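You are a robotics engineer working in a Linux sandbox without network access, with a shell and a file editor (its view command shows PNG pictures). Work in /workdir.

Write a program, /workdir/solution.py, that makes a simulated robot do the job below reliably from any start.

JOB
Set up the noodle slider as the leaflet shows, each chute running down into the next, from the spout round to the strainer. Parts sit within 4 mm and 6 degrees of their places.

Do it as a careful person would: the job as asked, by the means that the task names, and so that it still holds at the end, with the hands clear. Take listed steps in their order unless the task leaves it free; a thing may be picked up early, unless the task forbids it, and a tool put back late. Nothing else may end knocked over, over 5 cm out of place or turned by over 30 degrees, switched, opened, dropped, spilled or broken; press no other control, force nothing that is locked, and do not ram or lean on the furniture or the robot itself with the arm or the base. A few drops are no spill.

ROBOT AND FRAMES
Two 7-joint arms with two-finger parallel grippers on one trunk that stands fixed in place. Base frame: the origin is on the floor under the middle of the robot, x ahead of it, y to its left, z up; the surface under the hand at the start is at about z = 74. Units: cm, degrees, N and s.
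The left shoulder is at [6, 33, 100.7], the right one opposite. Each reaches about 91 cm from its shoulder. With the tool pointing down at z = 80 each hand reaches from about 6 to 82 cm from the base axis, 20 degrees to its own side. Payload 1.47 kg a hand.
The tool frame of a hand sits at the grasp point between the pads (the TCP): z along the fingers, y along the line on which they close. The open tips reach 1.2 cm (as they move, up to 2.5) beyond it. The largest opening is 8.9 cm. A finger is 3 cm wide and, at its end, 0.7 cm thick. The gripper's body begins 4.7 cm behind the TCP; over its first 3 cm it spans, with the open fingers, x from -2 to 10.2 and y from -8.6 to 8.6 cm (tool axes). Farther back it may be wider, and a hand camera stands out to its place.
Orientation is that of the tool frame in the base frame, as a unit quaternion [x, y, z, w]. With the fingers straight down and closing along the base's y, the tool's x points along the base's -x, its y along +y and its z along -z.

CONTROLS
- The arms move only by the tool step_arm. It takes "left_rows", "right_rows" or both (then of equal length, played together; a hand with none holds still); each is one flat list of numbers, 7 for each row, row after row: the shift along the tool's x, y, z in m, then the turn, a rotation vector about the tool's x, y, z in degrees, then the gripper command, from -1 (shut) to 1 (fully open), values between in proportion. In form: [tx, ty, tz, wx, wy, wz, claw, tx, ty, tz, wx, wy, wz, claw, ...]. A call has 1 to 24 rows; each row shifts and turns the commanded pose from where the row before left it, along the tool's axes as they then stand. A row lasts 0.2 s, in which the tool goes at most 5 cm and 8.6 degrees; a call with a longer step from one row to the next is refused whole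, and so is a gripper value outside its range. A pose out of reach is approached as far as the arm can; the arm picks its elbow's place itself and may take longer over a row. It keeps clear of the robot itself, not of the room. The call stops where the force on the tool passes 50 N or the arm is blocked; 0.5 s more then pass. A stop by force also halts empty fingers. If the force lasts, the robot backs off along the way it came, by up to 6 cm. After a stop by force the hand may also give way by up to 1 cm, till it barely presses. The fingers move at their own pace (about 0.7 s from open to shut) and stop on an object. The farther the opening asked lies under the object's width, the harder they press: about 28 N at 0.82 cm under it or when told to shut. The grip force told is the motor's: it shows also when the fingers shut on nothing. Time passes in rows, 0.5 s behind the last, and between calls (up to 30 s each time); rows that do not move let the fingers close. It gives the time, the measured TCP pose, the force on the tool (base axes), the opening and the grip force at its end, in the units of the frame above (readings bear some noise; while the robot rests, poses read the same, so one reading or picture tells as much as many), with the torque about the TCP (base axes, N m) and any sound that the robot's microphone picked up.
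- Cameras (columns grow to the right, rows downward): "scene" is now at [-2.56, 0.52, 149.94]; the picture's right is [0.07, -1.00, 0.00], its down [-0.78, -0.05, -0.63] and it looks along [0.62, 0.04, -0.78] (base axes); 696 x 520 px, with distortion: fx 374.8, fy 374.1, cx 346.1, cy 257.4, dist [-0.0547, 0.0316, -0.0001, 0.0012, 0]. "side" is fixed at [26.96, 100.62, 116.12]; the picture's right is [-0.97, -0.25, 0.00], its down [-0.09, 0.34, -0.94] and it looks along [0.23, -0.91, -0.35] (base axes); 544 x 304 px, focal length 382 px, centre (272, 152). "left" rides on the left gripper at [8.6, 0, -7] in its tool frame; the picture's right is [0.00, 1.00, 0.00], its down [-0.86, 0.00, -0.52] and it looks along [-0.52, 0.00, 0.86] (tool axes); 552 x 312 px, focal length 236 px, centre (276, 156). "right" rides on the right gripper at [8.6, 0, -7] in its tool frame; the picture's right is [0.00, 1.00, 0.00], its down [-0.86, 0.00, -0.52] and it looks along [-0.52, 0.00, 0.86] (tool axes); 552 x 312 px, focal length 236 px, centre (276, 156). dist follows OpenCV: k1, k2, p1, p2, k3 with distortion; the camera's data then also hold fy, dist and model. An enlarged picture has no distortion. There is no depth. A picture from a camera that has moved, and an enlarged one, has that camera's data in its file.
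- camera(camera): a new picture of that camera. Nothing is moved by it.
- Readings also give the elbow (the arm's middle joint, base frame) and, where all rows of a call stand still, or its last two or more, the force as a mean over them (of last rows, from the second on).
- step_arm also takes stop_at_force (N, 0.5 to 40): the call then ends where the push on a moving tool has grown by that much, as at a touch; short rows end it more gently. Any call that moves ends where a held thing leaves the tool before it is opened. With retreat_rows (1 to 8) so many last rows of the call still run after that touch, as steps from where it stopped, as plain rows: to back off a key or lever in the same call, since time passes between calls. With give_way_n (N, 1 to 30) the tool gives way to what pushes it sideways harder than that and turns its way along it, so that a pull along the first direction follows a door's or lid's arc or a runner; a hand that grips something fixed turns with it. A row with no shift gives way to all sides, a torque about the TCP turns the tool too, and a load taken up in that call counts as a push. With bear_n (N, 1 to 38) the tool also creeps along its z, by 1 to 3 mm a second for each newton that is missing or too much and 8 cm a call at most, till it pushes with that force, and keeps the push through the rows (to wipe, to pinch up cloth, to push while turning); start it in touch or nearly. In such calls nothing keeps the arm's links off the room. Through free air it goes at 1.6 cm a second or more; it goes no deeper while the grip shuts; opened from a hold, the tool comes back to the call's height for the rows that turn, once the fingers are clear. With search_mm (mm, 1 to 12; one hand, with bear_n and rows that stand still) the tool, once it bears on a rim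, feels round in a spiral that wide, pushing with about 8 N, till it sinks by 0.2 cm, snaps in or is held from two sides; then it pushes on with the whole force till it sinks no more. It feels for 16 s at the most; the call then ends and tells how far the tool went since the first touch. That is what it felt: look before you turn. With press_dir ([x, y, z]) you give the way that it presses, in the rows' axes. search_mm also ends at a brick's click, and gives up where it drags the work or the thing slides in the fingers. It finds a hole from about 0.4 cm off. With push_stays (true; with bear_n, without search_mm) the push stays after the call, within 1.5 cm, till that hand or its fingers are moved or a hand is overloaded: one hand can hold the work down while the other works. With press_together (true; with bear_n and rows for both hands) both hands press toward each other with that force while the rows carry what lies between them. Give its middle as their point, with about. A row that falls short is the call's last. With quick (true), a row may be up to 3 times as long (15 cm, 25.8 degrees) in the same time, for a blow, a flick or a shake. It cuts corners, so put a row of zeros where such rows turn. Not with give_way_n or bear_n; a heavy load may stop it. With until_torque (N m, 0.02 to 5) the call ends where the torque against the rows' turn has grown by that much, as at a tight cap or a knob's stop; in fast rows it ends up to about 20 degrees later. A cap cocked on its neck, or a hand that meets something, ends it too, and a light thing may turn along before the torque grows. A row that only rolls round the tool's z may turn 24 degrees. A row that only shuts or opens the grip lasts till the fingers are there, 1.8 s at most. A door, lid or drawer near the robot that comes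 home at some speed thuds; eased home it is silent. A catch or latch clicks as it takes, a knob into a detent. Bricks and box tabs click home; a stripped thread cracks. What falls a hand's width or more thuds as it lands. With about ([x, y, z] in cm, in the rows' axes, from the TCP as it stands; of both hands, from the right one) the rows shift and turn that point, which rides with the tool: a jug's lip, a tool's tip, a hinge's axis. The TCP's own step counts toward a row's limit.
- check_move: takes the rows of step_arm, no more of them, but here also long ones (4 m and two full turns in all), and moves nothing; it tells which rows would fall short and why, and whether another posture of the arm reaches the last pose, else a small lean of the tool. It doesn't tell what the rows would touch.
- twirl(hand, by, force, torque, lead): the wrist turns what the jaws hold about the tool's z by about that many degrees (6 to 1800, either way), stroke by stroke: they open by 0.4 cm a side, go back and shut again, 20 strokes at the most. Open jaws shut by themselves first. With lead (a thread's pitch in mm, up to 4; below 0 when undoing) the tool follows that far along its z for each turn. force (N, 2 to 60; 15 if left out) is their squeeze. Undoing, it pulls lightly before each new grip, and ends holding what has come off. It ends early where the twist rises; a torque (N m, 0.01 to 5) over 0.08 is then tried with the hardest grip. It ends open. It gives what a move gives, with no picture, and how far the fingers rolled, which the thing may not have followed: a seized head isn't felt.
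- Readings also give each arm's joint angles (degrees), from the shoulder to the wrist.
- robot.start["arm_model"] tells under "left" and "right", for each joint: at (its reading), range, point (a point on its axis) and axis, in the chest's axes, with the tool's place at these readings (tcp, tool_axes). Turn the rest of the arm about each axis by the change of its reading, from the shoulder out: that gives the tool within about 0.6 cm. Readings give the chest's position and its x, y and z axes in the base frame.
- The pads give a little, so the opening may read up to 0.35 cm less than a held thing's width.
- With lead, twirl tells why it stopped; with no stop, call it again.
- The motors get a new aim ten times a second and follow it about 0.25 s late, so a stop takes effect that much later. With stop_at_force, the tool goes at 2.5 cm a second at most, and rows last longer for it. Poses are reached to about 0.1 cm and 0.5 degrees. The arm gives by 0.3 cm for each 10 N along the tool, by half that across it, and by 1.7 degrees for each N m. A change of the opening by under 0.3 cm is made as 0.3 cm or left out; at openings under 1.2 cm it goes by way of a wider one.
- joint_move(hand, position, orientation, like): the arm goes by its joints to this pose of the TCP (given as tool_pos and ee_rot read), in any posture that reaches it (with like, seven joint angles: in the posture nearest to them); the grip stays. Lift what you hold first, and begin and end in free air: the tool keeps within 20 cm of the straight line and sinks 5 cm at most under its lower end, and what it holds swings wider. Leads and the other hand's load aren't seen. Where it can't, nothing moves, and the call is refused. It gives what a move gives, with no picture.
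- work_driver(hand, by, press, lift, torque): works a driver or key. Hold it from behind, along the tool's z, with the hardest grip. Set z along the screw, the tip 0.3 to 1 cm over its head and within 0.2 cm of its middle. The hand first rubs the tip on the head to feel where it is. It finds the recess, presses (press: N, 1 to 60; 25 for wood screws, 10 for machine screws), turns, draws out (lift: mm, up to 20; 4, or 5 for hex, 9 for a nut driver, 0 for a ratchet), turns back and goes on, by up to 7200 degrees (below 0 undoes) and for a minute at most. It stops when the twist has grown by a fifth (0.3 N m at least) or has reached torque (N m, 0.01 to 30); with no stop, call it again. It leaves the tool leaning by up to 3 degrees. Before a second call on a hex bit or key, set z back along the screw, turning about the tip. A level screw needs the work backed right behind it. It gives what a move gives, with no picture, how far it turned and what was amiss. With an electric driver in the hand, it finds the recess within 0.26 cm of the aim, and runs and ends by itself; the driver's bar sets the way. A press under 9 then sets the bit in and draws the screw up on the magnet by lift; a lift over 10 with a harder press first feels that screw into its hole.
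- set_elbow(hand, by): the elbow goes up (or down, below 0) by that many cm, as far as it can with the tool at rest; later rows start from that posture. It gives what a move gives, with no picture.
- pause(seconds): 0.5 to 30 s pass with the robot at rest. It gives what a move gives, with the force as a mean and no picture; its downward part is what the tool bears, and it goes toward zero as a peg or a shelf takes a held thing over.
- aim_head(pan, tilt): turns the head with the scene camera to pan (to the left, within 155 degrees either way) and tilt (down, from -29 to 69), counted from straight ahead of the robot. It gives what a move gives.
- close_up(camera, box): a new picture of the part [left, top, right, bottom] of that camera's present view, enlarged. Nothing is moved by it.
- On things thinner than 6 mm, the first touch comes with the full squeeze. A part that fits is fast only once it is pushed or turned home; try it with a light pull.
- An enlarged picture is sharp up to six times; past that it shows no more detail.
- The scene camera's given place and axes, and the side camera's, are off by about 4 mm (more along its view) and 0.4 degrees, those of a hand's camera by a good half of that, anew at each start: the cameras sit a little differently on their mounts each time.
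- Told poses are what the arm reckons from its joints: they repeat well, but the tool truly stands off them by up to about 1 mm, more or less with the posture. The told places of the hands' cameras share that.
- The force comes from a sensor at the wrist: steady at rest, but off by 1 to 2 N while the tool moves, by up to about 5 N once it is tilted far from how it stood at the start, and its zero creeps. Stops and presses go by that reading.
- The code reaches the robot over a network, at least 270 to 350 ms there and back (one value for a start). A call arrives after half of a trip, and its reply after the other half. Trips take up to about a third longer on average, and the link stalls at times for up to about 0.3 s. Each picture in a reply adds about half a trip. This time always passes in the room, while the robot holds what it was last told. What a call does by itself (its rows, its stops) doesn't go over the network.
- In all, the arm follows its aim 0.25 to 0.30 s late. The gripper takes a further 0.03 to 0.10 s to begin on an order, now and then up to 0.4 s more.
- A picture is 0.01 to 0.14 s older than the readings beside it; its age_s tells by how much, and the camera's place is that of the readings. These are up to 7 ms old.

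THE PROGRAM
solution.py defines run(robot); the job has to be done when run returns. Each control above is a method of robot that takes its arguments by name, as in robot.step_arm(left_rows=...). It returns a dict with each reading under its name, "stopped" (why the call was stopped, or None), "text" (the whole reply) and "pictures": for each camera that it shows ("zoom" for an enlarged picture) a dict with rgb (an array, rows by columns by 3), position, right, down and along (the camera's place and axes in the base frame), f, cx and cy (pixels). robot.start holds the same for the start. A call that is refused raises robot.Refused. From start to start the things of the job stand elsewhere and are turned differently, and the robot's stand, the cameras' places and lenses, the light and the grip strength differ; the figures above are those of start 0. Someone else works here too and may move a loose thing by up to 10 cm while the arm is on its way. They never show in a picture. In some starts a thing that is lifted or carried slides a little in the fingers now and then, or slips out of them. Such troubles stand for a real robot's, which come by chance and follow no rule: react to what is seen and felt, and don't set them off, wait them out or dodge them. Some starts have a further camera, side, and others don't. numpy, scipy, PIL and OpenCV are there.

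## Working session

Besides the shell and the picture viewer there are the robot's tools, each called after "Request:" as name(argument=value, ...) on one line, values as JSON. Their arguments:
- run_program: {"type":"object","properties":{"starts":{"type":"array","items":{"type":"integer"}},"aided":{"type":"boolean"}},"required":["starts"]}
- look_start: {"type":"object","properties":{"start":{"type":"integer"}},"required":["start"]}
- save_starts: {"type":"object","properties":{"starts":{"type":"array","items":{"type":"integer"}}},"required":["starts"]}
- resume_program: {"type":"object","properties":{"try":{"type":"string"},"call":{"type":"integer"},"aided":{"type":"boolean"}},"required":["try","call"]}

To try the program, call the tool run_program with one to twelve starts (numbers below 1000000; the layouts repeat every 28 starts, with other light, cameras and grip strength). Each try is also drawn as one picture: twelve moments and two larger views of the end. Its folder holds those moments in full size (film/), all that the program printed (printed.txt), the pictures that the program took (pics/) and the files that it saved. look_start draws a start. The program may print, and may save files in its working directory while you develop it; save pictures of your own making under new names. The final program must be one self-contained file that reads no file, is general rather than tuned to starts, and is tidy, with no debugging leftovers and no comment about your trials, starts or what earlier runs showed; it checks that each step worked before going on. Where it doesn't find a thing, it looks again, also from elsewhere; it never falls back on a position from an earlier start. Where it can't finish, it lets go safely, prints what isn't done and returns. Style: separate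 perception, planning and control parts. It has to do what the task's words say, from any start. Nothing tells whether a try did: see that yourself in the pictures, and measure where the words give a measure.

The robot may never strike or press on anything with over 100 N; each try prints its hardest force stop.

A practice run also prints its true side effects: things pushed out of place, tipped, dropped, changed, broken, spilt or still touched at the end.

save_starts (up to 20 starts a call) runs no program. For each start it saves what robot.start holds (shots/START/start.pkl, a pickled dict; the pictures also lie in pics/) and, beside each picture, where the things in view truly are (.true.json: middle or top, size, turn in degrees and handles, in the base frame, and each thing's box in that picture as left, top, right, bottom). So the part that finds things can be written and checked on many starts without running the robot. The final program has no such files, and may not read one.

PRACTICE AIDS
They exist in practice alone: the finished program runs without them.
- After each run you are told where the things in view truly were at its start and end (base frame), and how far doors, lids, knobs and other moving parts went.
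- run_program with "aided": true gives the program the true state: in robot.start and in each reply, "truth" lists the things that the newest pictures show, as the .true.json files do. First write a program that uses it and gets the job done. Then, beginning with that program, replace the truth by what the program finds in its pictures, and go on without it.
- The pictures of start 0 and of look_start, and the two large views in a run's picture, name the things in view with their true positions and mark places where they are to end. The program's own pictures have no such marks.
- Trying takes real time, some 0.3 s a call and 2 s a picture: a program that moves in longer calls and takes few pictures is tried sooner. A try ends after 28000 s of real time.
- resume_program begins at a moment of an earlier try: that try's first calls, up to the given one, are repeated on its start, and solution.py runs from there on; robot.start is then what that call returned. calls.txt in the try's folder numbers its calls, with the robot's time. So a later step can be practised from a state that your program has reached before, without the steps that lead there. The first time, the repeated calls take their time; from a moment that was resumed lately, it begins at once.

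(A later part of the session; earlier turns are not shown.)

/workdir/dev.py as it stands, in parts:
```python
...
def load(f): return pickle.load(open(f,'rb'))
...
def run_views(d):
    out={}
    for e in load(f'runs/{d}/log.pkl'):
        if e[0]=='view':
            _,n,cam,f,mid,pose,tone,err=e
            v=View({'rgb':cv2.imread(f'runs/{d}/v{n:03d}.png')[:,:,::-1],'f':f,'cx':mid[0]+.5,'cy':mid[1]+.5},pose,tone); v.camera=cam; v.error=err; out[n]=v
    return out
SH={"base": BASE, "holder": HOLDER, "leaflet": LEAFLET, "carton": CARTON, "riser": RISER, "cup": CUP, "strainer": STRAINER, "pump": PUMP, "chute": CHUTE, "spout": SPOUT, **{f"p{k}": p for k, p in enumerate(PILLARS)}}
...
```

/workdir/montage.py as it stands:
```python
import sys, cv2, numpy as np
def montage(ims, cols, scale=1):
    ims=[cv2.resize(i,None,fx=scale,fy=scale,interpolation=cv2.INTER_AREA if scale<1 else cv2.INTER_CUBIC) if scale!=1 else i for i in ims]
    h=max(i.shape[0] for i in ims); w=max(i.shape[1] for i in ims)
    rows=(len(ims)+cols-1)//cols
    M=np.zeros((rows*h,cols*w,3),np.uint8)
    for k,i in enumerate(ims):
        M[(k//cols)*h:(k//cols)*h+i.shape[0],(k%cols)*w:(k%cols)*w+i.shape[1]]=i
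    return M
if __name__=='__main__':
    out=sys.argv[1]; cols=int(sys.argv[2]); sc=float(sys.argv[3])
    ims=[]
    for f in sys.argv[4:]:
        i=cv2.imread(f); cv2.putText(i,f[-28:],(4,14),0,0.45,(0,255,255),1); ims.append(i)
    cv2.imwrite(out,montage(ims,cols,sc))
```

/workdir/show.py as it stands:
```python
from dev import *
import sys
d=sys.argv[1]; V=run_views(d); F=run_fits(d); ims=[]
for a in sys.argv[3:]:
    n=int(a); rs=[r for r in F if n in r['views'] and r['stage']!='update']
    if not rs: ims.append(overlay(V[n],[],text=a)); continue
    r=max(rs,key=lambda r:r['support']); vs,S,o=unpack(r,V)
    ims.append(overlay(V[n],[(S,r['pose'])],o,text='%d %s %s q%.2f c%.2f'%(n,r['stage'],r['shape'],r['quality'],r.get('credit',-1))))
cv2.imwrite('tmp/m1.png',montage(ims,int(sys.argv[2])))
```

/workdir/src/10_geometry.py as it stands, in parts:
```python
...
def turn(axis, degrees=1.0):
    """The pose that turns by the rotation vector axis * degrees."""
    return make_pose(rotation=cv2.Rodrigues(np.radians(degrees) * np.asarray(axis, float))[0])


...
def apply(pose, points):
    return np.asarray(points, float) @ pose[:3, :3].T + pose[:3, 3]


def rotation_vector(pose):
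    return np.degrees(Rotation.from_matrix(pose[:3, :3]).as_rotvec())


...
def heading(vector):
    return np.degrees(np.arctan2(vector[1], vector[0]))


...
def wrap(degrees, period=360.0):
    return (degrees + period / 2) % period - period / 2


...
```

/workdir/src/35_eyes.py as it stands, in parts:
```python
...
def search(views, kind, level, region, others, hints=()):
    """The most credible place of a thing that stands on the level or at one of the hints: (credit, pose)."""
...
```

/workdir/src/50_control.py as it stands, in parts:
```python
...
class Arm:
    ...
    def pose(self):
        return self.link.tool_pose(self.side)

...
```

```bash
cd /workdir; for s in 2 4; do echo "--- $s"; grep -n -B12 -A14 -m1 '!!' runs/021_start$s/detail.txt | cut -c1-170; done; echo; tail -42 runs/021_start2/detail.txt | head -34| cut -c1-170
```

```text
--- 2
29-   poke True [ 0.06 -0.    0.08] [-0.5  2.2  5.9]
30-   opening 5.97 -> 5.87 F [0.9, -0.1, -1.1]
31-   left at J [ 71  11 -34 123   8  48 -14] model J7 -8 elbow off 3
32-   measure v [32] q 0.40 s 0.09 c 0.40 d[-0.1   0.03  0.05] r[-0.2 -0.2 -0.4]
33-   MISS 0.14 cm 0.2 deg
34-== pump call 98 t 204.0
35-   measure v [33] q 0.99 s 0.44 c 0.99 d[-0.14 -0.1  -0.17] r[-0.1 -0.3 -0.2]
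36-   plan left cost 1.9 lean 0 J [ 25  49 -39  72  31  68 -23] model J7 -7 elbow off 8
37-   feel False d[ 0.03 -0.05 -0.07] r[ 0.2 -0.1 -0. ] F [0.0, -0.1, -0.2] M [0.01, 0.01, 0.01]
38-   measure v [34] q 0.98 s 0.48 c 0.98 d[0.01 0.   0.08] r[ 0.1 -0.   0.2]
39-   opening 0.00 -> 4.4 F [0.0, 0.2, -0.3]
40-   stop at call 107 stopped in row 1 (left hand): the held thing left the tool; the commanded pose is now the measured one
41:   !! measure_seat the pump slipped out of the fingers
42-   !! mount the pump slipped out of the fingers
43-   opening 1.50 -> 1.47 F [0.1, 0.0, -0.3]
44-[('base', (50.3, 0.1, 76.5, -90)), ('carton', (83.6, -55.1, 78.7, 88)), ('leaflet', (78.8, 2.3, 87.6, -101)), ('pillar ho', (59.5, 31.5, 74.9, 90)), ('chute', (53.7, -
45-== pump call 115 t 232.8
46-   measure v [39] q 0.98 s 0.43 c 0.98 d[-0.26 -0.16 -0.07] r[-0.  -0.3 -0.3]
47-   plan left cost 1.9 lean 0 J [ 26  49 -40  73  32  69 -24] model J7 -8 elbow off 8
48-   feel False d[-0.05 -0.04  0.02] r[ 0.2  0.2 -0.1] F [0.0, 0.1, -0.1] M [-0.01, 0.0, 0.01]
49-   measure v [40] q 0.99 s 0.49 c 0.99 d[-0.02 -0.    0.08] r[-0.   0.   0.1]
50-   opening 0.00 -> 4.4 F [0.1, 0.0, 0.0]
51-   seat v [41, 42] q 0.62 s 0.27 c -1.00 d[-0.17 -0.08 -0.03] r[ 0.1 -0.1 -0.1]
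52-   hold v [43] q 0.96 s 0.39 c 0.96 d[ 0.11 -0.05  0.08] r[-0.1 -0.1  0.2]
53-   hold v [44] q 0.76 s 0.33 c 0.76 d[-0.02 -0.   -0.02] r[-0.  0.  0.]
54-   lowered [ 0.06  0.02 -0.01] call 138 [0.01, 0.0, 0.01]
55-   poke True [0.08 0.05 0.  ] [-1.4  0.   3.4]
--- 4
32-   poke True [-0.06 -0.06  0.09] [-3.2  2.1  7.5]
33-   opening 5.92 -> 5.83 F [0.1, 0.4, -1.3]
34-   left at J [ 28  -4   8 139   2  44 -12] model J7 -11 elbow off 0
35-   measure v [33] q 0.63 s 0.18 c 0.63 d[0.06 0.07 0.06] r[-0.1 -0.1 -1.2]
36-   MISS 0.15 cm 0.1 deg
37-== pump call 102 t 209.8
38-   measure v [34] q 0.99 s 0.54 c 0.99 d[-0.02  0.01 -0.08] r[ 0.1 -0.3 -0.2]
39-   plan left cost 2.1 lean 0 J [  7  -9  -3 146  -1  43  35] model J7 34 elbow off 0
40-   feel False d[ 0.05  0.03 -0.02] r[ 0.1 -0.1 -0.2] F [0.2, -0.1, -0.4] M [0.01, 0.03, 0.01]
41-   measure v [35] q 0.99 s 0.57 c 0.99 d[ 0.01 -0.04  0.02] r[-0.3  0.3  0. ]
42-   opening 0.00 -> 4.4 F [0.2, 0.0, -0.4]
43-   stop at call 109 stopped in row 7 (left hand): the held thing left the tool; the commanded pose is now the measured one
44:   !! mount the pump slipped out of the fingers
45-   opening 1.50 -> 1.47 F [0.1, -0.3, -0.1]
46-[('base', (45.4, 5.0, 76.5, -90)), ('carton', (78.8, -50.0, 78.7, 88)), ('leaflet', (77.2, 8.4, 87.6, -93)), ('pillar ho', (58.5, 37.3, 74.9, 89)), ('chute', (58.5, -2
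47-== pump call 116 t 232.6
48-   measure v [40] q 0.94 s 0.52 c 0.94 d[-0.05 -0.03 -0.  ] r[ 0.1 -0.3 -0.3]
49-   plan left cost 2.1 lean 0 J [  7  -9  -3 147  -1  42  34] model J7 34 elbow off 0
50-   feel False d[ 0.   -0.02  0.11] r[ 0.1 -0.2  0.2] F [-0.1, -0.3, 0.0] M [0.05, -0.02, 0.01]
51-   measure v [41] q 1.00 s 0.57 c 1.00 d[-0.02 -0.03  0.05] r[-0.3  0.3  0.1]
52-   opening 0.00 -> 4.4 F [0.1, -0.3, -0.3]
53-   seat v [42, 43] q 0.71 s 0.24 c -1.00 d[0.   0.09 0.02] r[ 0.1 -0.   0. ]
54-   hold v [44] q 0.95 s 0.51 c 0.95 d[-0.01 -0.03  0.05] r[ 0.3 -0.5  0.1]
55-   hold v [45] q 0.88 s 0.44 c 0.88 d[-0.02 -0.   -0.03] r[0.  0.  0.1]
56-   lowered [-0.02 -0.02 -0.  ] call 135 [0.0, 0.0, 0.01]
57-   poke False [ 0.   -0.    1.07] [ 0.2  0.  -1.5]
58-   hold v [46] q 0.86 s 0.44 c 0.86 d[0.01 0.   0.01] r[-0.1 -0.1 -0. ]

   poke False [0.04 0.05 1.27] [ 0.5  1.  -0.5]
   hold v [111, 112] q 0.78 s 0.42 c 0.78 d[-0.07 -0.55  0.43] r[-8.2  0.4 -0.9]
   lowered [-0.01 -0.02 -0.03] call 325 [0.04, 0.01, 0.01]
   poke True [-0.   -0.   -0.13] [ 0.2 -0.6  1. ]
   opening 5.71 -> 5.76 F [0.2, -0.3, 0.4]
   left at J [ 73  10 -54 114  18  58  10] model J7 16 elbow off 4
   measure v [113, 114] q 0.83 s 0.37 c 0.83 d[0.01 0.   0.1 ] r[-0.2 -0.3 -0. ]
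   MISS 0.28 cm 0.5 deg
== chute on the tall pillar call 331 t 606.6
   measure v [115, 116] q 0.89 s 0.46 c 0.89 d[0.05 0.17 0.05] r[0.3 0.  0.1]
   plan right cost 2.8 lean 36 J [ 42  48 -42  86  -6  64 -73] model J7 -56 elbow off 9
   feel False d[-0.09  0.01 -0.1 ] r[ 0.2  0.2 -0. ] F [0.0, -0.3, -0.5] M [0.0, 0.03, 0.0]
   measure v [117, 118] q 0.82 s 0.37 c 0.75 d[ 0.02 -0.   -0.03] r[ 0. -0.  0.]
   opening 0.00 -> 4.2 F [0.0, -0.4, 0.3]
   seat v [119, 120] q 0.80 s 0.29 c -1.00 d[0.18 0.2  0.15] r[-0.  -0.1 -0.1]
   hold v [121, 122] q 0.83 s 0.42 c 0.83 d[ 0.21  0.17 -0.  ] r[ 0.8 -3.8 -0.3]
   hold v [123, 124] q 0.82 s 0.37 c 0.82 d[ 0.15 -0.02  0.05] r[ 0.  -2.  -0.1]
   lowered [ 0.04 -0.02  0.01] call 361 [-0.02, 0.0, 0.0]
   poke True [-0.01 -0.03 -0.12] [-0.2 -0.7  2.6]
   opening 5.76 -> 5.81 F [0.2, -0.2, 0.9]
   left at J [ 56  29 -55  93  60  81  80] model J7 90 elbow off 9
   measure v [125, 126] q 0.89 s 0.50 c 0.89 d[-0.01  0.05  0.1 ] r[-0.1 -0.4  0. ]
   MISS 0.29 cm 0.2 deg
== chute on the tallest pillar call 367 t 670.7
   measure v [127, 128] q 0.96 s 0.63 c 0.96 d[0.12 0.09 0.  ] r[-0.4  0.   0. ]
   plan right cost 0.2 lean 0 J [ 73  29 -71 122  34  53  74] model J7 99 elbow off 13
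   feel False d[ 0.09  0.21 -0.03] r[ 0.  -0.2 -0.2] F [0.2, -0.2, 0.5] M [0.06, 0.04, 0.01]
   measure v [129, 130] q 0.97 s 0.59 c 0.97 d[ 0.    0.02 -0.02] r[-0.  0.  0.]
   opening 0.00 -> 4.16 F [-0.2, -0.5, 0.5]
   seat v [131, 132] q 0.55 s 0.26 c -1.00 d[0.12 0.23 0.16] r[-0.  -0.1 -0.4]
   hold v [133, 134] q 0.80 s 0.37 c 0.80 d[ 0.14 -0.02 -0.11] r[-0.1  0.   0.3]
   hold v [135, 136] q 0.77 s 0.34 c 0.77 d[0.01 0.   0.  ] r[ 0.  -0.1  0. ]
   lowered [-0.01  0.02  0.04] call 390 [0.09, -0.04, 0.01]
   poke True [0.12 0.12 0.12] [ 0.1 -0.1  9.7]
```

```bash
cd /workdir && tail -9 runs/021_start2/detail.txt | cut -c1-150; echo; grep -A60 '== chute on the shortest' runs/021_start7/detail.txt | head -42 | cut -c1-150; echo; tail -14 runs/021_start3/detail.txt | cut -c1-190; echo;  tail -12 runs/021_start5/detail.txt | cut -c1-190; for s in 2 3 4 5 6 7; do echo $s pokes $(grep -c 'poke' runs/021_start$s/detail.txt) mounts $(grep -c MISS runs/021_start$s/detail.txt); done
```

```text
   poke True [0.12 0.12 0.12] [ 0.1 -0.1  9.7]
   opening 5.60 -> 5.61 F [-0.1, -0.4, 0.3]
   left at J [ 85  30 -62  81  26  85  24] model J7 40 elbow off 9
   measure v [137, 138] q 0.14 s 0.02 c 0.08 d[ 0.4  -0.12 -0.46] r[-0.6 -1.3  1.8]
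   !! mount the chute on the tallest pillar isn't in its place
   opening 7.11 -> 7.08 F [-0.4, -0.3, 0.4]
[('base', (50.3, 0.1, 76.5, -90)), ('carton', (83.6, -55.1, 78.7, 88)), ('leaflet', (78.8, 2.3, 87.6, -100)), ('pillar ho', (59.5, 31.6, 74.9, 90)), (
[('base', (50.3, 0.1, 76.5, -90)), ('carton', (83.6, -55.1, 78.7, 88)), ('leaflet', (78.8, 2.3, 87.6, -100)), ('pillar ho', (59.6, 31.6, 74.9, 90)), (
[('base', (50.3, 0.1, 76.5, -90)), ('carton', (83.6, -55.1, 78.7, 88)), ('leaflet', (78.8, 2.3, 87.6, -100)), ('pillar ho', (59.6, 31.6, 74.8, 90)), (

== chute on the shortest pillar call 336 t 596.1
   measure v [85, 86] q 0.62 s 0.36 c 0.58 d[-0.26 -0.3  -0.56] r[ 0.8 -0.1  0. ]
   plan left cost 1.2 lean 12 J [ 50  46  30  78 -21  51 -13] model J7 -28 elbow off 6
   feel False d[-0.02 -0.   -0.01] r[ 0.2  0.1 -0. ] F [0.4, 0.8, -0.2] M [-0.13, 0.06, 0.0]
   measure v [87, 88] q 0.64 s 0.40 c 0.64 d[ 0.01 -0.27 -0.11] r[-0.5  0.  -0. ]
   opening 0.00 -> 4.16 F [0.5, 0.8, -0.3]
   seat v [89, 90] q 0.63 s 0.29 c -1.00 d[-0.07 -0.01 -0.02] r[ 0.  -0.   0.2]
   hold v [91, 92] q 0.43 s 0.19 c 0.32 d[-0.1 -0.1  0. ] r[-0.4  0.1  0.4]
   hold v [93, 94] q 0.45 s 0.22 c 0.35 d[-0.02  0.03 -0.02] r[-0.1  0.2  0. ]
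   lowered [0.01 0.01 0.05] call 358 [-0.12, 0.08, -0.01]
   poke True [-0.04 -0.03 -0.22] [ 0.3  1.1 -0.8]
   opening 5.76 -> 5.8 F [0.6, 1.1, -0.6]
   left at J [  5   5  41 127   8  42 -50] model J7 -54 elbow off 2
   measure v [95, 96] q 0.23 s 0.05 c 0.12 d[ 0.2  -0.07 -0.51] r[0.5 0.1 2.5]
   !! mount the chute on the shortest pillar isn't in its place
   opening 7.30 -> 7.33 F [0.4, 0.8, -0.6]
[('base', (45.4, 0.0, 76.5, -90)), ('carton', (78.8, -55.1, 78.6, 88)), ('leaflet', (74.5, -7.5, 87.5, -108)), ('pillar ho', (52.9, 34.5, 74.9, 90)), 
== chute on the shortest pillar call 372 t 648.4
   !! mount no grasp takes the chute to its place
[('base', (45.4, 0.0, 76.5, -90)), ('carton', (78.8, -55.1, 78.6, 88)), ('leaflet', (74.4, -7.5, 87.6, -108)), ('pillar ho', (52.9, 34.5, 74.9, 90)), 
== chute on the shortest pillar call 376 t 648.4
   !! mount no grasp takes the chute to its place
[('base', (45.4, 0.0, 76.5, -90)), ('carton', (78.8, -55.1, 78.6, 88)), ('leaflet', (74.4, -7.5, 87.6, -108)), ('pillar ho', (52.9, 34.5, 74.9, 90)), 

== tall pillar call 204 t 417.1
   measure v [65, 66] q 0.81 s 0.37 c 0.81 d[-0.08 -0.06 -0.01] r[ 0.1  0.  -1. ]
   plan left cost 0.0 lean 0 J [127 -53 -85 107 -53  84 -49] model J7 -85 elbow off 23
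   feel False d[ 0.01 -0.09 -0.01] r[ 0.1  0.  -0.2] F [-0.2, -0.3, -0.4] M [0.05, -0.04, -0.01]
   measure v [67, 68] q 0.66 s 0.20 c 0.66 d[-0.02  0.   -0.03] r[0.1 0.  0.2]
   opening 0.00 -> 2.2 F [-0.3, -0.3, -0.1]
   seat v [69, 70] q 0.74 s 0.45 c -1.00 d[ 0.02  0.   -0.05] r[ 0. -0.  0.]
   hold v [71, 72] q 0.48 s 0.13 c 0.48 d[ 0.02 -0.02  0.03] r[-0.  -0.   0.2]
   hold v [73, 74] q 0.41 s 0.11 c 0.41 d[ 0.01 -0.   -0.  ] r[-0.  -0.   0.1]
   lowered [ 0.01  0.02 -0.03] call 230 [0.07, 0.0, -0.01]
   poke True [ 0.04 -0.03  0.08] [-0.5  0.3  4.9]
   opening 3.80 -> 3.76 F [-0.3, -0.6, -0.2]
   !! mount the left arm stopped: it fell short
   opening 5.30 -> 5.24 F [-0.2, -0.6, -0.6]

   opening 3.81 -> 3.76 F [0.3, -0.2, -0.3]
   left at J [173 -70 -86  70 -73 100 -25] model J7 -55 elbow off 19
   measure v [70, 71] q 0.66 s 0.27 c 0.66 d[0.06 0.04 0.02] r[-0.  -0.1 -0.4]
   MISS 0.06 cm 0.2 deg
== short pillar call 216 t 410.7
   measure v [72, 73] q 0.56 s 0.22 c 0.56 d[ 0.11 -0.01 -0.12] r[ 0.1 -0.1  0.3]
   plan left cost 1.2 lean 24 J [146 -68 -98  71 -80 111 -35] model J7 -56 elbow off 16
   feel False d[-0.04 -0.01 -0.07] r[0.2 0.2 0. ] F [0.6, 0.7, 0.7] M [-0.14, 0.06, 0.05]
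   measure v [74, 75] q 0.47 s 0.14 c 0.47 d[ 0.01 -0.    0.03] r[-0.  -0.1  0.4]
   opening 0.00 -> 2.21 F [0.6, 0.6, 0.6]
   !! measure_seat the left arm stopped: it fell short
   !! mount the left arm stopped: it fell short
2 pokes 12 mounts 10
3 pokes 7 mounts 5
4 pokes 21 mounts 7
5 pokes 6 mounts 6
6 pokes 15 mounts 13
7 pokes 21 mounts 7
```

```bash
cd /workdir && for s in 2 3 4 5 6 7; do echo "-- $s"; grep -E '^==|hold v' runs/021_start$s/detail.txt | python -c "
import sys,re
out=[]
for l in sys.stdin:
    if l.startswith('=='): out.append('\n'+l[3:].split(' call')[0].replace('chute on the ','c-').replace(' pillar','')+':')
    else:
        d=[float(x) for x in re.search(r'd\[(.*?)\]',l).group(1).split()]; r=[float(x) for x in re.search(r'r\[(.*?)\]',l).group(1).split()]
        out.append(' %.2f/%.0f'%(sum(x*x for x in d)**.5,sum(x*x for x in r)**.5))
print(''.join(out).replace('\n',' | '))
"; done
```

```text
-- 2
 | dipping cup: 0.16/0 0.17/1 | strainer: 0.09/0 0.04/1 | pump: | pump: 0.14/0 0.03/0 | shortest: 0.18/1 0.01/0 | tallest: 0.07/0 0.02/0 | tall: 0.10/1 0.01/0 | short: 0.07/1 0.04/0 | c-shortest: 0.18/1 0.02/0 | c-short: 0.14/0 0.01/0 0.70/8 | c-tall: 0.27/4 0.16/2 | c-tallest: 0.18/0 0.01/0
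-- 3
 | dipping cup: | dipping cup: 0.07/0 0.02/0 | strainer: 0.14/0 0.01/0 | pump: 0.06/0 0.01/0 0.01/0 | shortest: 0.14/0 0.01/0 | tallest: 0.04/0 0.01/0 | tall: 0.04/0 0.01/0
-- 4
 | dipping cup: 0.11/0 0.06/0 | strainer: 0.08/1 0.03/1 0.10/2 | pump: | pump: 0.06/1 0.04/0 0.01/0 0.02/0 | shortest: 0.10/1 0.02/0 | tallest: 0.12/0 0.02/0 | tall: 0.10/1 0.03/0 | short: 0.05/1 0.03/1 | c-shortest: | c-shortest: | c-shortest:
-- 5
 | dipping cup: 0.06/0 0.04/1 | strainer: 0.06/1 0.03/0 | pump: 0.18/1 0.03/0 | shortest: 0.08/1 0.03/0 | tallest: 0.09/0 0.01/0 | tall: 0.11/0 0.01/0 | short:
-- 6
 | dipping cup: 0.14/0 0.03/1 | strainer: 0.13/0 0.02/1 | pump: 0.16/0 0.02/1 0.00/0 | shortest: 0.09/1 0.02/1 | tallest: 0.11/0 0.01/0 | tall: 0.08/0 0.01/0 | short: 0.11/1 0.02/1 | c-shortest: 0.16/0 0.01/0 | c-short: 0.20/0 0.01/0 0.76/9 | c-tall: 0.21/1 0.01/0 | c-tallest: 0.11/0 0.02/0 | riser pipe: 0.13/0 0.03/0 | spout: 0.05/0 0.01/0
-- 7
 | dipping cup: 0.10/1 0.03/1 | strainer: 0.08/0 0.02/1 | pump: 0.14/0 0.02/0 0.03/0 0.13/3 | shortest: 0.07/0 0.00/0 | tallest: 0.13/0 0.03/0 | tall: 0.16/0 0.03/0 | short: 0.10/0 0.02/1 | c-shortest: 0.14/1 0.04/0 | c-shortest: | c-shortest:
```

```bash
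cd /workdir && python show.py 021_start7 3 85 86 87 88 91 92 2>&1 | tail -3; python - <<'E'
import cv2
im=cv2.imread('/workdir/tmp/m1.png'); cv2.imwrite('/workdir/tmp/m1.png',cv2.resize(im,None,fx=.8,fy=.8,interpolation=cv2.INTER_AREA))
E
head -3 runs/021_start7/detail.txt | cut -c1-420
```

```text
[('base', (45.1, 0.4, 76.5, -90)), ('carton', (78.0, -54.2, 78.7, 88)), ('leaflet', (74.1, -7.1, 87.1, -108)), ('pillar ho', (52.6, 34.9, 74.9, 90)), ('chute', (39.9, -32.1, 76.4, -103)), ('chute', (51.5, -24.6, 76.3, -97)), ('chute', (56.0, -40.1, 76.4, 6)), ('chute', (27.4, -32.6, 76.5, 85)), ('riser pip', (52.6, 45.6, 84.9, 90)), ('tallest p', (52.6, 34.8, 84.1, 92)), ('tall pill', (52.6, 24.0, 81.9, 91)), ('spout
('scene', array([ 0.12, -0.34, -0.15]), array([ 0.01,  0.23, -0.16])) ('left', array([-0.02,  0.2 ,  0.17]), array([-0.04,  0.17,  0.08])) ('right', array([-0.18,  0.01,  0.21]), array([-0.03, -0.09, -0.  ])) [45.42 -0.02 73.99] -89.98916497131412
[('base', (45.5, -0.0, 76.5, -90)), ('carton', (78.7, -55.0, 78.7, 88)), ('leaflet', (74.5, -7.5, 87.4, -108)), ('pillar ho', (52.9, 34.4, 74.9, 90)), ('chute', (40.4, -32.7, 76.4, -103)), ('chute', (52.1, -25.2, 76.4, -96)), ('chute', (56.6, -40.9, 76.4, 6)), ('chute', (27.8, -33.4, 76.5, 85)), ('riser pip', (52.9, 45.3, 84.9, 90)), ('tallest p', (53.0, 34.5, 84.1, 92)), ('tall pill', (53.0, 23.7, 81.9, 91)), ('spou
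```

View /workdir/tmp/m1.png

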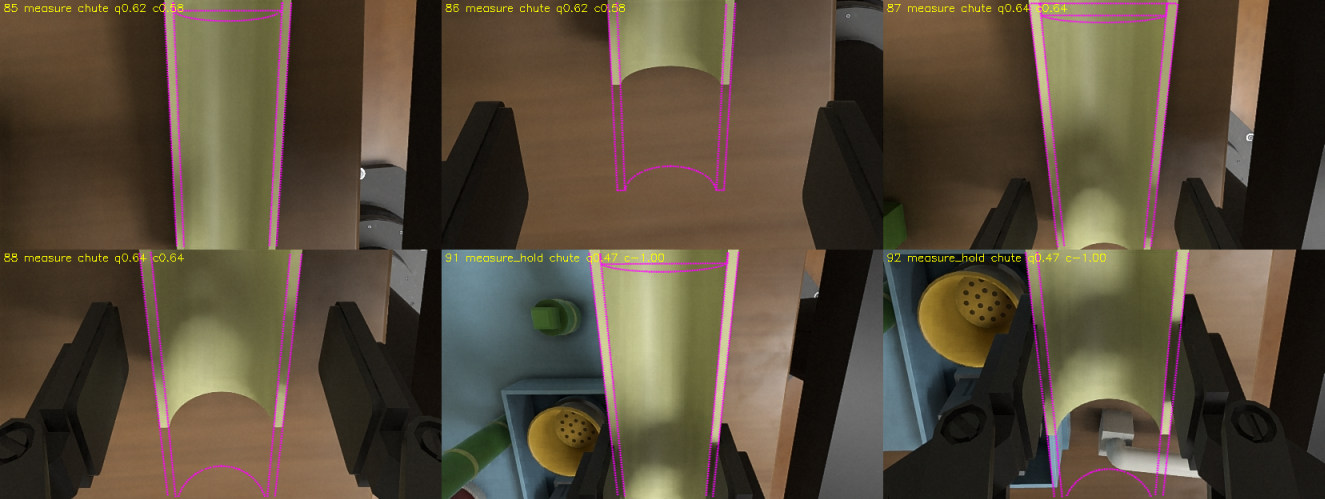

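```bash
cd /workdir && cat > pokes.py <<'E'
import sys,re,glob
for d in sorted(glob.glob('runs/%s_start*'%sys.argv[1]),key=lambda d:int(d.split('start')[1])):
    out=[];n=0
    for l in open(d+'/detail.txt'):
        if l.startswith('=='): name=l[3:].split(' call')[0].replace('chute on the ','c-').replace(' pillar',''); n=0
        if 'poke' in l:
            n+=1
            if 'True' in l and n>1: out.append('%s:%d'%(name,n))
    print(d.split('_')[1],*out)
E
python pokes.py 021; grep -A48 '== pump' runs/021_start7/detail.txt | grep -E 'seat|poke|hold|MISS|measure' | cut -c1-100; cat t5.py
```

```text
start2 c-short:2
start3 pump:2
start4 strainer:2 pump:14
start5
start6 pump:2 c-short:2
start7 pump:14
   measure v [33] q 0.99 s 0.46 c 0.99 d[-0.12 -0.1   0.02] r[ 0.  -0.4 -0. ]
   measure v [34] q 0.99 s 0.41 c 0.99 d[ 0.03 -0.01  0.09] r[ 0.   0.1 -0. ]
   seat v [35, 36] q 0.66 s 0.26 c -1.00 d[ 0.05 -0.17  0.08] r[-0.1  0.1  0.2]
   hold v [37] q 0.97 s 0.44 c 0.97 d[-0.08 -0.09 -0.07] r[-0.1 -0.1 -0. ]
   hold v [38] q 0.81 s 0.40 c 0.81 d[-0.01 -0.01 -0.01] r[-0.1  0.1  0.2]
   poke False [0.15 0.17 0.68] [0.4 1.1 4.9]
   hold v [39] q 0.75 s 0.36 c 0.75 d[ 0.02 -0.01  0.02] r[-0.2 -0.3 -0. ]
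   poke False [0.05 0.09 0.6 ] [-0.3  0.9  3.4]
   poke False [0.05 0.03 0.58] [0.7 0.7 2.2]
   poke False [ 0.   -0.02  0.55] [-0.2  0.   0.4]
   poke False [0.07 0.02 0.61] [ 0.   0.2 -1.3]
   poke False [-0.05 -0.07  1.16] [ 0.2  0.1 -1.3]
   poke False [0.04 0.01 1.1 ] [-0.1  0.  -1.1]
   poke False [ 0.07 -0.    1.16] [ 0.1  0.1 -1.4]
   hold v [40] q 0.81 s 0.37 c 0.81 d[0.11 0.01 0.06] r[ 0.1 -2.5 -0. ]
   poke False [-0.05 -0.    1.15] [ 0.2  0.  -1.2]
   poke False [-0.02  0.    1.07] [ 0.1  0.1 -1.5]
   poke False [0.27 0.21 0.71] [0.8 1.5 4.6]
   poke False [-0.02 -0.01  1.18] [ 0.3  0.1 -1. ]
   poke False [0.06 0.   1.05] [ 0.3 -0.1 -1.7]
   poke True [ 0.07  0.04 -0.08] [ 0.1 -0.3  1.1]
   measure v [41] q 0.57 s 0.21 c 0.57 d[ 0.08 -0.07  0.04] r[-0.2 -0.2 -0.1]
   MISS 0.07 cm 0.5 deg
   measure v [42] q 0.82 s 0.39 c 0.82 d[-0.    0.06 -0.02] r[ 0.   0.2 -2.4]
   measure v [43] q 0.75 s 0.27 c 0.75 d[-0.01  0.   -0.05] r[ 0.  -0.   0.1]
from dev import *
import sys
for st in map(int,sys.argv[1:]):
    things=true_things(st); base=[t for t in things if t.kind is BASE][0]
    cur={s:shift(30,y,112)@turn(Z,180)@DOWN for s,y in(('left',52),('right',-52))}
    print('start',st,[k for k in KINDS if not any(t.name==k for t in things)])
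    for step in leaflet_steps():
        t0=time.time(); opts=[]
        cands=[t for t in things if t.kind is step.kind and t.step is None]
        if not cands: continue
        for t in cands:
            ob=Obstacles([o for o in things if o is not t],74)
            opts+=plan_transfers(t,[base.pose@step.place@s for s in step.kind.symmetries()],ob)
        t1=time.time()
        if not opts: print('  ',step.name,'NO PLAN'); t.pose=base.pose@step.place; t.step=step; continue
        p=min(opts,key=lambda o:o.cost); t=p.thing; g=p.grasp
        pick=t.pose@g.pose; put=p.goal@g.pose; up=shift(z=t.kind.entry+2.5)
        r1=plan_route(p.side,cur[p.side],pick@shift(z=-HOVER),Load(g.opening),Obstacles(things,74))
        ob=Obstacles([o for o in things if o is not t],74)
        r2=plan_route(p.side,up@pick,up@put,Load(g.width,t.kind.shape,invert(g.pose)),ob)
        P=postures(p.side,[pick,put])
        print('   %-12s %s cost %.1f lean %2.0f strain %s J7 %s gaps %.1f %.1f routes %s %s t %.1f %.1f'%(step.name[-12:],p.side[0],p.cost,180-tilt_of(pick),P.strain,P.joints[:,6].round(),ob.least_gap(p.side,straight_in(pick),Load(g.opening)),ob.least_gap(p.side,straight_in(put),Load(g.width+.4)),r1 and len(r1),r2 and len(r2),t1-t0,time.time()-t1))
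        t.pose=p.goal; t.step=step; cur[p.side]=put@shift(z=-HOVER)
```

```bash
cd /workdir && cat > errs.py <<'E'
from dev import *
import sys
NAMES={'base':'slider base','holder':'pillar holder','riser':'riser pipe','cup':'dipping cup','strainer':'noodle strainer','pump':'water pump','chute':'noodle chute','spout':'water spout','p0':'shortest pillar','p1':'short pillar','p2':'tall pillar','p3':'tallest pillar'}
def events(d):
    tr=None; out=[]
    for e in load(d+'/log.pkl'):
        if e[0]=='truth': tr=e[2] if isinstance(e[2],list) else e[2]['things']
        if e[0]=='fit' and e[1]['stage'] in('measure','measure_hold','measure_seat'):
            r=e[1]; S=SH[r['shape']].shape; c=apply(r['pose'],S.centre)
            ts=[t for t in tr if t['name']==NAMES[r['shape']]]
            if not ts: continue
            t=min(ts,key=lambda t:np.linalg.norm(c-t['centre']))
            out.append((r,c-t['centre'],wrap(heading(r['pose'][:,0])-t['yaw'],90),t))
    return out
if __name__=='__main__':
  for d in sorted(glob.glob('runs/%s_start*'%sys.argv[1])):
    print(d); ev=events(d); seat=None
    for k,(r,e,y,t) in enumerate(ev):
        if r['stage']=='measure_seat': seat=(r,e,y); n=0
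        if r['stage']=='measure_hold' and 'credit' in r:
            n+=1
            if n==2 and (len(sys.argv)<3 or r['shape'] in sys.argv[2:]):
                cam=run_views(d[5:])[r['views'][0]]; 
                print('  %-8s %s seat %s %.1f hold %s %.1f aim %s look %s'%(r['shape'],cam.camera[0],seat[1],seat[2],e,y if r['shape'] not in('cup','strainer') else 0,(seat[1]-e)[:2],cam.pose[:3,2].round(1)))
E
python errs.py 021 pump strainer cup chute
```

```text
runs/021_start2
  cup      l seat [-0.07 -0.1  -0.05] -0.0 hold [-0.13 -0.1  -0.23] 0.0 aim [0.06 0.01] look [-0.3 -0.2 -0.9]
  strainer l seat [-0.07 -0.04 -0.08] -0.0 hold [-0.11  0.02 -0.13] 0.0 aim [ 0.04 -0.06] look [-0.4  0.4 -0.9]
  pump     l seat [-0.1  -0.02 -0.1 ] -0.3 hold [-0.13 -0.07 -0.18] -0.3 aim [0.03 0.04] look [-0.5  0.  -0.9]
  chute    r seat [0.01 0.14 0.12] -0.7 hold [-0.06  0.06  0.11] 0.0 aim [0.07 0.08] look [ 0.  -0.5 -0.9]
  chute    r seat [0.02 0.19 0.18] -0.3 hold [-0.03  0.07  0.08] 0.6 aim [0.05 0.12] look [-0.5  0.  -0.9]
  chute    r seat [0.02 0.12 0.12] -0.3 hold [-0.02  0.12  0.11] 0.1 aim [0.04 0.  ] look [-0.   0.9 -0.4]
  chute    r seat [-0.02  0.21  0.15] -0.6 hold [-0.08  0.11  0.11] 0.6 aim [0.06 0.1 ] look [-0.5 -0.  -0.9]
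runs/021_start3
  cup      l seat [ 0.11 -0.    0.04] 0.1 hold [0.12 0.03 0.12] 0.0 aim [-0.01 -0.04] look [-0.7 -0.2 -0.7]
  strainer r seat [-0.12  0.1   0.13] -0.2 hold [-0.05  0.09  0.18] 0.0 aim [-0.07  0.02] look [ 0.4 -0.4 -0.9]
  pump     l seat [-0.01 -0.02  0.01] 0.1 hold [-0.   -0.   -0.01] 0.2 aim [-0.01 -0.02] look [-0.5  0.  -0.9]
runs/021_start4
  cup      l seat [ 0.19 -0.   -0.01] 0.3 hold [ 0.07  0.02 -0.03] 0.0 aim [ 0.11 -0.02] look [-0.3  0.4 -0.9]
  strainer l seat [ 0.03  0.1  -0.05] 0.1 hold [ 0.06  0.04 -0.09] 0.0 aim [-0.03  0.06] look [-0.4  0.4 -0.9]
  pump     l seat [ 0.1   0.13 -0.05] -0.0 hold [ 0.01  0.01 -0.08] 0.2 aim [0.09 0.12] look [-0.5 -0.  -0.9]
runs/021_start5
  cup      l seat [ 0.15 -0.06  0.02] 0.1 hold [ 0.07 -0.03 -0.  ] 0.0 aim [ 0.08 -0.04] look [ 0.   0.5 -0.9]
  strainer l seat [ 0.05  0.03 -0.08] 0.1 hold [ 0.04  0.05 -0.03] 0.0 aim [ 0.   -0.02] look [-0.4  0.4 -0.9]
  pump     r seat [-0.07 -0.08  0.09] -0.0 hold [-0.19 -0.14  0.1 ] -0.0 aim [0.12 0.05] look [-0.5  0.  -0.9]
runs/021_start6
  cup      r seat [-0.02 -0.26  0.14] 0.3 hold [-0.17 -0.2   0.16] 0.0 aim [ 0.14 -0.05] look [-0.5  0.3 -0.9]
  strainer r seat [-0.08 -0.13  0.09] 0.0 hold [-0.16 -0.07  0.14] 0.0 aim [ 0.08 -0.06] look [ 0.2 -0.2 -0.9]
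  pump     r seat [-0.19 -0.25  0.06] -0.0 hold [-0.18 -0.14  0.02] -0.3 aim [-0.01 -0.11] look [-0.3  0.  -0.9]
  chute    r seat [-0.13 -0.21  0.09] 1.2 hold [-0.08 -0.13  0.05] -0.0 aim [-0.05 -0.08] look [ 0.  -0.5 -0.9]
  chute    r seat [-0.11 -0.22  0.1 ] 0.1 hold [-0.13 -0.15  0.07] 0.4 aim [ 0.03 -0.07] look [-0.5  0.  -0.9]
  chute    r seat [-0.13 -0.15  0.01] 0.3 hold [-0.11 -0.09  0.05] 0.4 aim [-0.01 -0.06] look [ 0.  -0.3 -0.9]
  chute    l seat [ 0.07 -0.02  0.03] 0.1 hold [ 0.07  0.03 -0.04] 0.1 aim [-0.01 -0.05] look [-0.3  0.  -0.9]
runs/021_start7
  cup      l seat [ 0.07  0.08 -0.04] -0.1 hold [ 0.09  0.06 -0.05] 0.0 aim [-0.02  0.02] look [-0.4 -0.3 -0.9]
  strainer l seat [-0.06  0.06 -0.12] -0.1 hold [-0.01  0.03 -0.07] 0.0 aim [-0.04  0.03] look [-0.4  0.4 -0.9]
  pump     r seat [ 0.1  -0.11 -0.05] 0.0 hold [-0.   -0.1  -0.02] -0.1 aim [ 0.1  -0.01] look [-0.5  0.  -0.8]
  chute    l seat [ 0.04 -0.   -0.04] -0.1 hold [-0.01  4.63 -0.57] -0.2 aim [ 0.04 -4.63] look [ 0.   0.3 -0.9]
```

```bash
cd /workdir && for s in 2 6; do grep -A14 '== chute on the short pillar' runs/021_start$s/detail.txt | cut -c1-130; done; grep -A9 '== chute on the tallest' runs/021_start2/detail.txt | tail -3; python - <<'E'
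from errs import *
for s in (2,6):
    for r,e,y,t in events(f'runs/021_start{s}'):
        if r['shape'] in('chute','p1','p3') and r['stage']!='measure' and (r['stage']=='measure_seat' or 'credit' in r): print(s,r['views'],r['shape'],r['stage'][8:],apply(r['pose'],(0,0,0 if r['shape']=='chute' else SH[r['shape']].shape.high[2])),rotation_vector(r['pose']@turn(Z,-round(heading(r['pose'][:,0])/90)*90)).round(1),t['centre'],t['yaw'],t['tilt'])
E
```

```text
== chute on the short pillar call 293 t 545.1
   measure v [101, 102] q 0.98 s 0.54 c 0.98 d[ 0.07  0.13 -0.04] r[ 0.2 -0.1  0.1]
   plan right cost 0.9 lean 0 J [ 94   3 -42 134   3  44 -31] model J7 -29 elbow off 1
   feel False d[ 0.03  0.02 -0.04] r[ 0.1  0.1 -0. ] F [0.3, -0.3, 0.4] M [0.04, 0.06, 0.0]
   measure v [103, 104] q 0.94 s 0.51 c 0.94 d[-0.03 -0.04 -0.01] r[-0.1  0.  -0. ]
   opening 0.00 -> 4.16 F [0.0, -0.1, 0.6]
   seat v [105, 106] q 0.56 s 0.25 c -1.00 d[0.08 0.23 0.22] r[ 0.  -0.   0.2]
   hold v [107, 108] q 0.84 s 0.47 c 0.84 d[-0.1   0.04 -0.09] r[ 0.   0.  -0.3]
   hold v [109, 110] q 0.79 s 0.45 c 0.79 d[-0.   -0.01  0.01] r[-0.1  0.   0. ]
   lowered [ 0.03  0.01 -0.03] call 316 [0.08, 0.03, 0.0]
   poke False [0.04 0.05 1.27] [ 0.5  1.  -0.5]
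   hold v [111, 112] q 0.78 s 0.42 c 0.78 d[-0.07 -0.55  0.43] r[-8.2  0.4 -0.9]
   lowered [-0.01 -0.02 -0.03] call 325 [0.04, 0.01, 0.01]
   poke True [-0.   -0.   -0.13] [ 0.2 -0.6  1. ]
   opening 5.71 -> 5.76 F [0.2, -0.3, 0.4]
== chute on the short pillar call 281 t 549.7
   measure v [96, 97] q 0.97 s 0.60 c 0.97 d[-0.15 -0.02  0.1 ] r[ 0.  -0.  -0.2]
   plan right cost 0.2 lean 0 J [-12   2  19 134  -1  44 -42] model J7 -43 elbow off 0
   feel False d[ 0.02  0.05 -0.01] r[-0.2 -0.2  0.4] F [0.2, 0.1, -0.2] M [0.0, 0.03, 0.0]
   measure v [98, 99] q 0.96 s 0.59 c 0.96 d[ 0.02 -0.01  0.  ] r[-0.   0.  -0.1]
   opening 0.00 -> 4.17 F [0.4, -0.3, -0.2]
   seat v [100, 101] q 0.59 s 0.28 c -1.00 d[-0.25 -0.16  0.09] r[-0.1  0.1  0.3]
   hold v [102, 103] q 0.71 s 0.32 c 0.71 d[ 0.18 -0.03 -0.07] r[-0.4  0.1  0.2]
   hold v [104, 105] q 0.85 s 0.48 c 0.85 d[ 0.   -0.    0.01] r[ 0.  0. -0.]
   lowered [ 0.02 -0.05  0.  ] call 306 [0.07, 0.03, 0.01]
   poke False [ 0.05 -0.02  1.2 ] [ 0.  -0.5 -0.4]
   hold v [106, 107] q 0.83 s 0.50 c 0.83 d[-0.07  0.63  0.42] r[9.3 0.2 1.1]
   lowered [ 0.    0.01 -0.05] call 315 [-0.03, 0.05, -0.02]
   poke True [ 0.03  0.02 -0.07] [ 0.7 -0.1  2.6]
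   opening 5.69 -> 5.63 F [0.1, -0.2, 0.1]
   hold v [133, 134] q 0.80 s 0.37 c 0.80 d[ 0.14 -0.02 -0.11] r[-0.1  0.   0.3]
   hold v [135, 136] q 0.77 s 0.34 c 0.77 d[0.01 0.   0.  ] r[ 0.  -0.1  0. ]
   lowered [-0.01  0.02  0.04] call 390 [0.09, -0.04, 0.01]
2 [59, 60] p3 hold [53.66  2.93 97.59] [ 0.1 -0.4 -0.8] [53.8, 3.0, 88.1] -91.0 0
2 [61, 62] p3 hold [49.24  3.06 95.85] [-0.3 -0.3 -0.6] [49.4, 3.1, 86.4] -90.0 0
2 [83, 84] p1 hold [ 50.35 -16.09  88.57] [-0.9 -0.3 -0.3] [50.5, -16.1, 83.6] -180.0 1
2 [85, 86] p1 hold [ 52.19 -11.02  86.98] [ 0.2 -0.  -0.3] [52.2, -11.0, 82.0] -180.0 0
2 [95, 96] chute hold [ 50.69 -11.49  86.74] [-0.1  0.1  0.2] [50.7, -11.6, 89.1] 90.0 1
2 [97, 98] chute hold [43.85 -5.25 81.5 ] [-0.1 -0.2 -1. ] [43.9, -5.3, 83.8] 89.0 1
2 [105, 106] p1 seat [ 52.31 -10.82  84.93] [ 0.1 -0.1 -0.3] [52.3, -11.0, 79.7] -180.0 0
2 [107, 108] chute hold [ 49.03 -17.77  87.31] [-0.   0.2 -0.9] [49.1, -17.9, 89.6] 179.0 0
2 [109, 110] chute hold [ 52.28 -10.73  85.97] [-0.1 -0.1 -0.4] [52.3, -10.8, 88.3] 179.0 0
2 [111, 112] chute hold [ 52.18 -11.2   86.13] [-8.7  0.6 -0.8] [52.3, -11.0, 88.4] 179.0 9
2 [121, 122] chute hold [50.95 -5.11 95.88] [ 0.6 -3.7 -0.7] [50.8, -5.3, 98.2] -91.0 4
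2 [123, 124] chute hold [58.07 -2.28 90.6 ] [-0.  -2.2 -0.9] [58.0, -2.4, 92.9] -91.0 3
2 [131, 132] p3 seat [49.36  3.21 93.9 ] [ 0.  -0.1 -0.6] [49.4, 3.0, 84.2] -90.0 0
2 [133, 134] chute hold [46.33 10.2  96.16] [0.2 0.1 0. ] [46.4, 10.1, 98.5] 0.0 1
2 [135, 136] chute hold [49.42  3.3  95.  ] [-0.2  0.1 -0.4] [49.5, 3.2, 97.3] -1.0 1
6 [54, 55] p3 hold [ 37.73   0.32 101.53] [0.  0.3 0.5] [37.6, 0.3, 92.0] -90.0 0
6 [56, 57] p3 hold [44.66  3.04 96.01] [ 0.2 -0.2 -0.3] [44.6, 3.0, 86.5] -90.0 0
6 [78, 79] p1 hold [ 55.38 -11.82  88.54] [ 0.2  0.7 -0.7] [55.2, -11.8, 83.6] -90.0 1
6 [80, 81] p1 hold [ 47.68 -11.09  86.94] [ 0.  -0.3  1.2] [47.6, -11.1, 81.9] -89.0 0
6 [90, 91] chute hold [ 32.06 -11.88  82.73] [ 0.2  0.3 -0.1] [32.2, -11.7, 85.1] 90.0 1
6 [92, 93] chute hold [38.82 -5.92 81.54] [ 0.2  0.  -0. ] [38.9, -5.8, 83.9] 90.0 0
6 [100, 101] p1 seat [ 47.37 -11.26  84.85] [ 0.5 -0.2  0.1] [47.5, -11.0, 79.7] -90.0 0
6 [102, 103] chute hold [41.7  -4.26 87.27] [-0.3 -0.2  0.4] [41.8, -4.1, 89.6] -180.0 0
6 [104, 105] chute hold [ 47.28 -11.34  85.96] [ 0.2 -0.2  0.4] [47.4, -11.2, 88.3] -180.0 1
6 [106, 107] chute hold [ 47.2  -10.76  85.93] [9.3 0.1 1.6] [47.4, -11.0, 88.3] -178.0 10
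6 [116, 117] chute hold [46.06 -8.45 91.68] [ 0.1  0.1 -0.5] [46.2, -8.3, 94.0] -90.0 0
6 [118, 119] chute hold [52.79 -2.79 90.44] [-0.1 -0.2  0.4] [52.9, -2.7, 92.8] -90.0 0
6 [126, 127] p3 seat [44.59  2.99 93.78] [-0.   0.1  0.1] [44.5, 3.0, 84.2] -90.0 0
6 [128, 129] chute hold [38.55  9.9  96.21] [-0.2 -0.1  0.2] [38.5, 9.9, 98.7] 0.0 1
6 [130, 131] chute hold [44.58  3.02 94.75] [-0.2 -0.1  0.1] [44.5, 3.0, 97.2] 0.0 1
```

```bash
cd /workdir && nproc && (for s in 0 1 2 3 4 5 6 7 8 9 10 11 12 13; do python t5.py $s > tmp/t5_$s.txt & if (( s % 4 == 3 )); then wait; fi; done; wait); grep -H -E 'NO PLAN|None' tmp/t5_*.txt; grep -h 'start' tmp/t5_*.txt | tr '\n' ' '; grep 'pillar l\|pillar r' tmp/t5_4.txt
```

```text
2
tmp/t5_10.txt:   chute on the tall pillar NO PLAN
tmp/t5_5.txt:   chute on the tall pillar NO PLAN
tmp/t5_6.txt:   llest pillar l cost 5.6 lean 48 strain [0.66 0.72] J7 [-120.  102.] gaps 0.9 1.9 routes 2 None t 0.7 1.6
start 0 ['slider leaflet'] start 1 [] start 10 [] start 11 ['pillar holder', 'slider leaflet'] start 12 ['slider leaflet'] start 13 ['slider leaflet'] start 2 [] start 3 [] start 4 [] start 5 [] start 6 [] start 7 [] start 8 [] start 9 ['slider leaflet']    rtest pillar l cost 1.2 lean  0 strain [0. 0.] J7 [-100.  -30.] gaps 2.5 1.0 routes 1 3 t 1.1 0.5
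   llest pillar l cost 0.0 lean  0 strain [0. 0.] J7 [-96. -57.] gaps 3.0 3.0 routes 1 2 t 0.3 0.8
   short pillar l cost 1.0 lean 24 strain [0. 0.] J7 [-81. -45.] gaps 2.6 3.0 routes 1 2 t 1.2 1.0
   rtest pillar l cost 0.2 lean  0 strain [0. 0.] J7 [-102.  -45.] gaps 2.4 2.1 routes 1 2 t 1.3 0.3
   short pillar r cost 0.2 lean  0 strain [0. 0.] J7 [-51.  33.] gaps 2.7 2.1 routes 1 2 t 1.0 0.5
    tall pillar r cost 2.3 lean  0 strain [0.35 0.  ] J7 [-75. -53.] gaps 0.4 2.1 routes 1 2 t 0.8 0.5
   llest pillar r cost 0.3 lean  0 strain [0.19 0.  ] J7 [-75.  47.] gaps 2.7 2.1 routes 2 2 t 0.1 0.5
```

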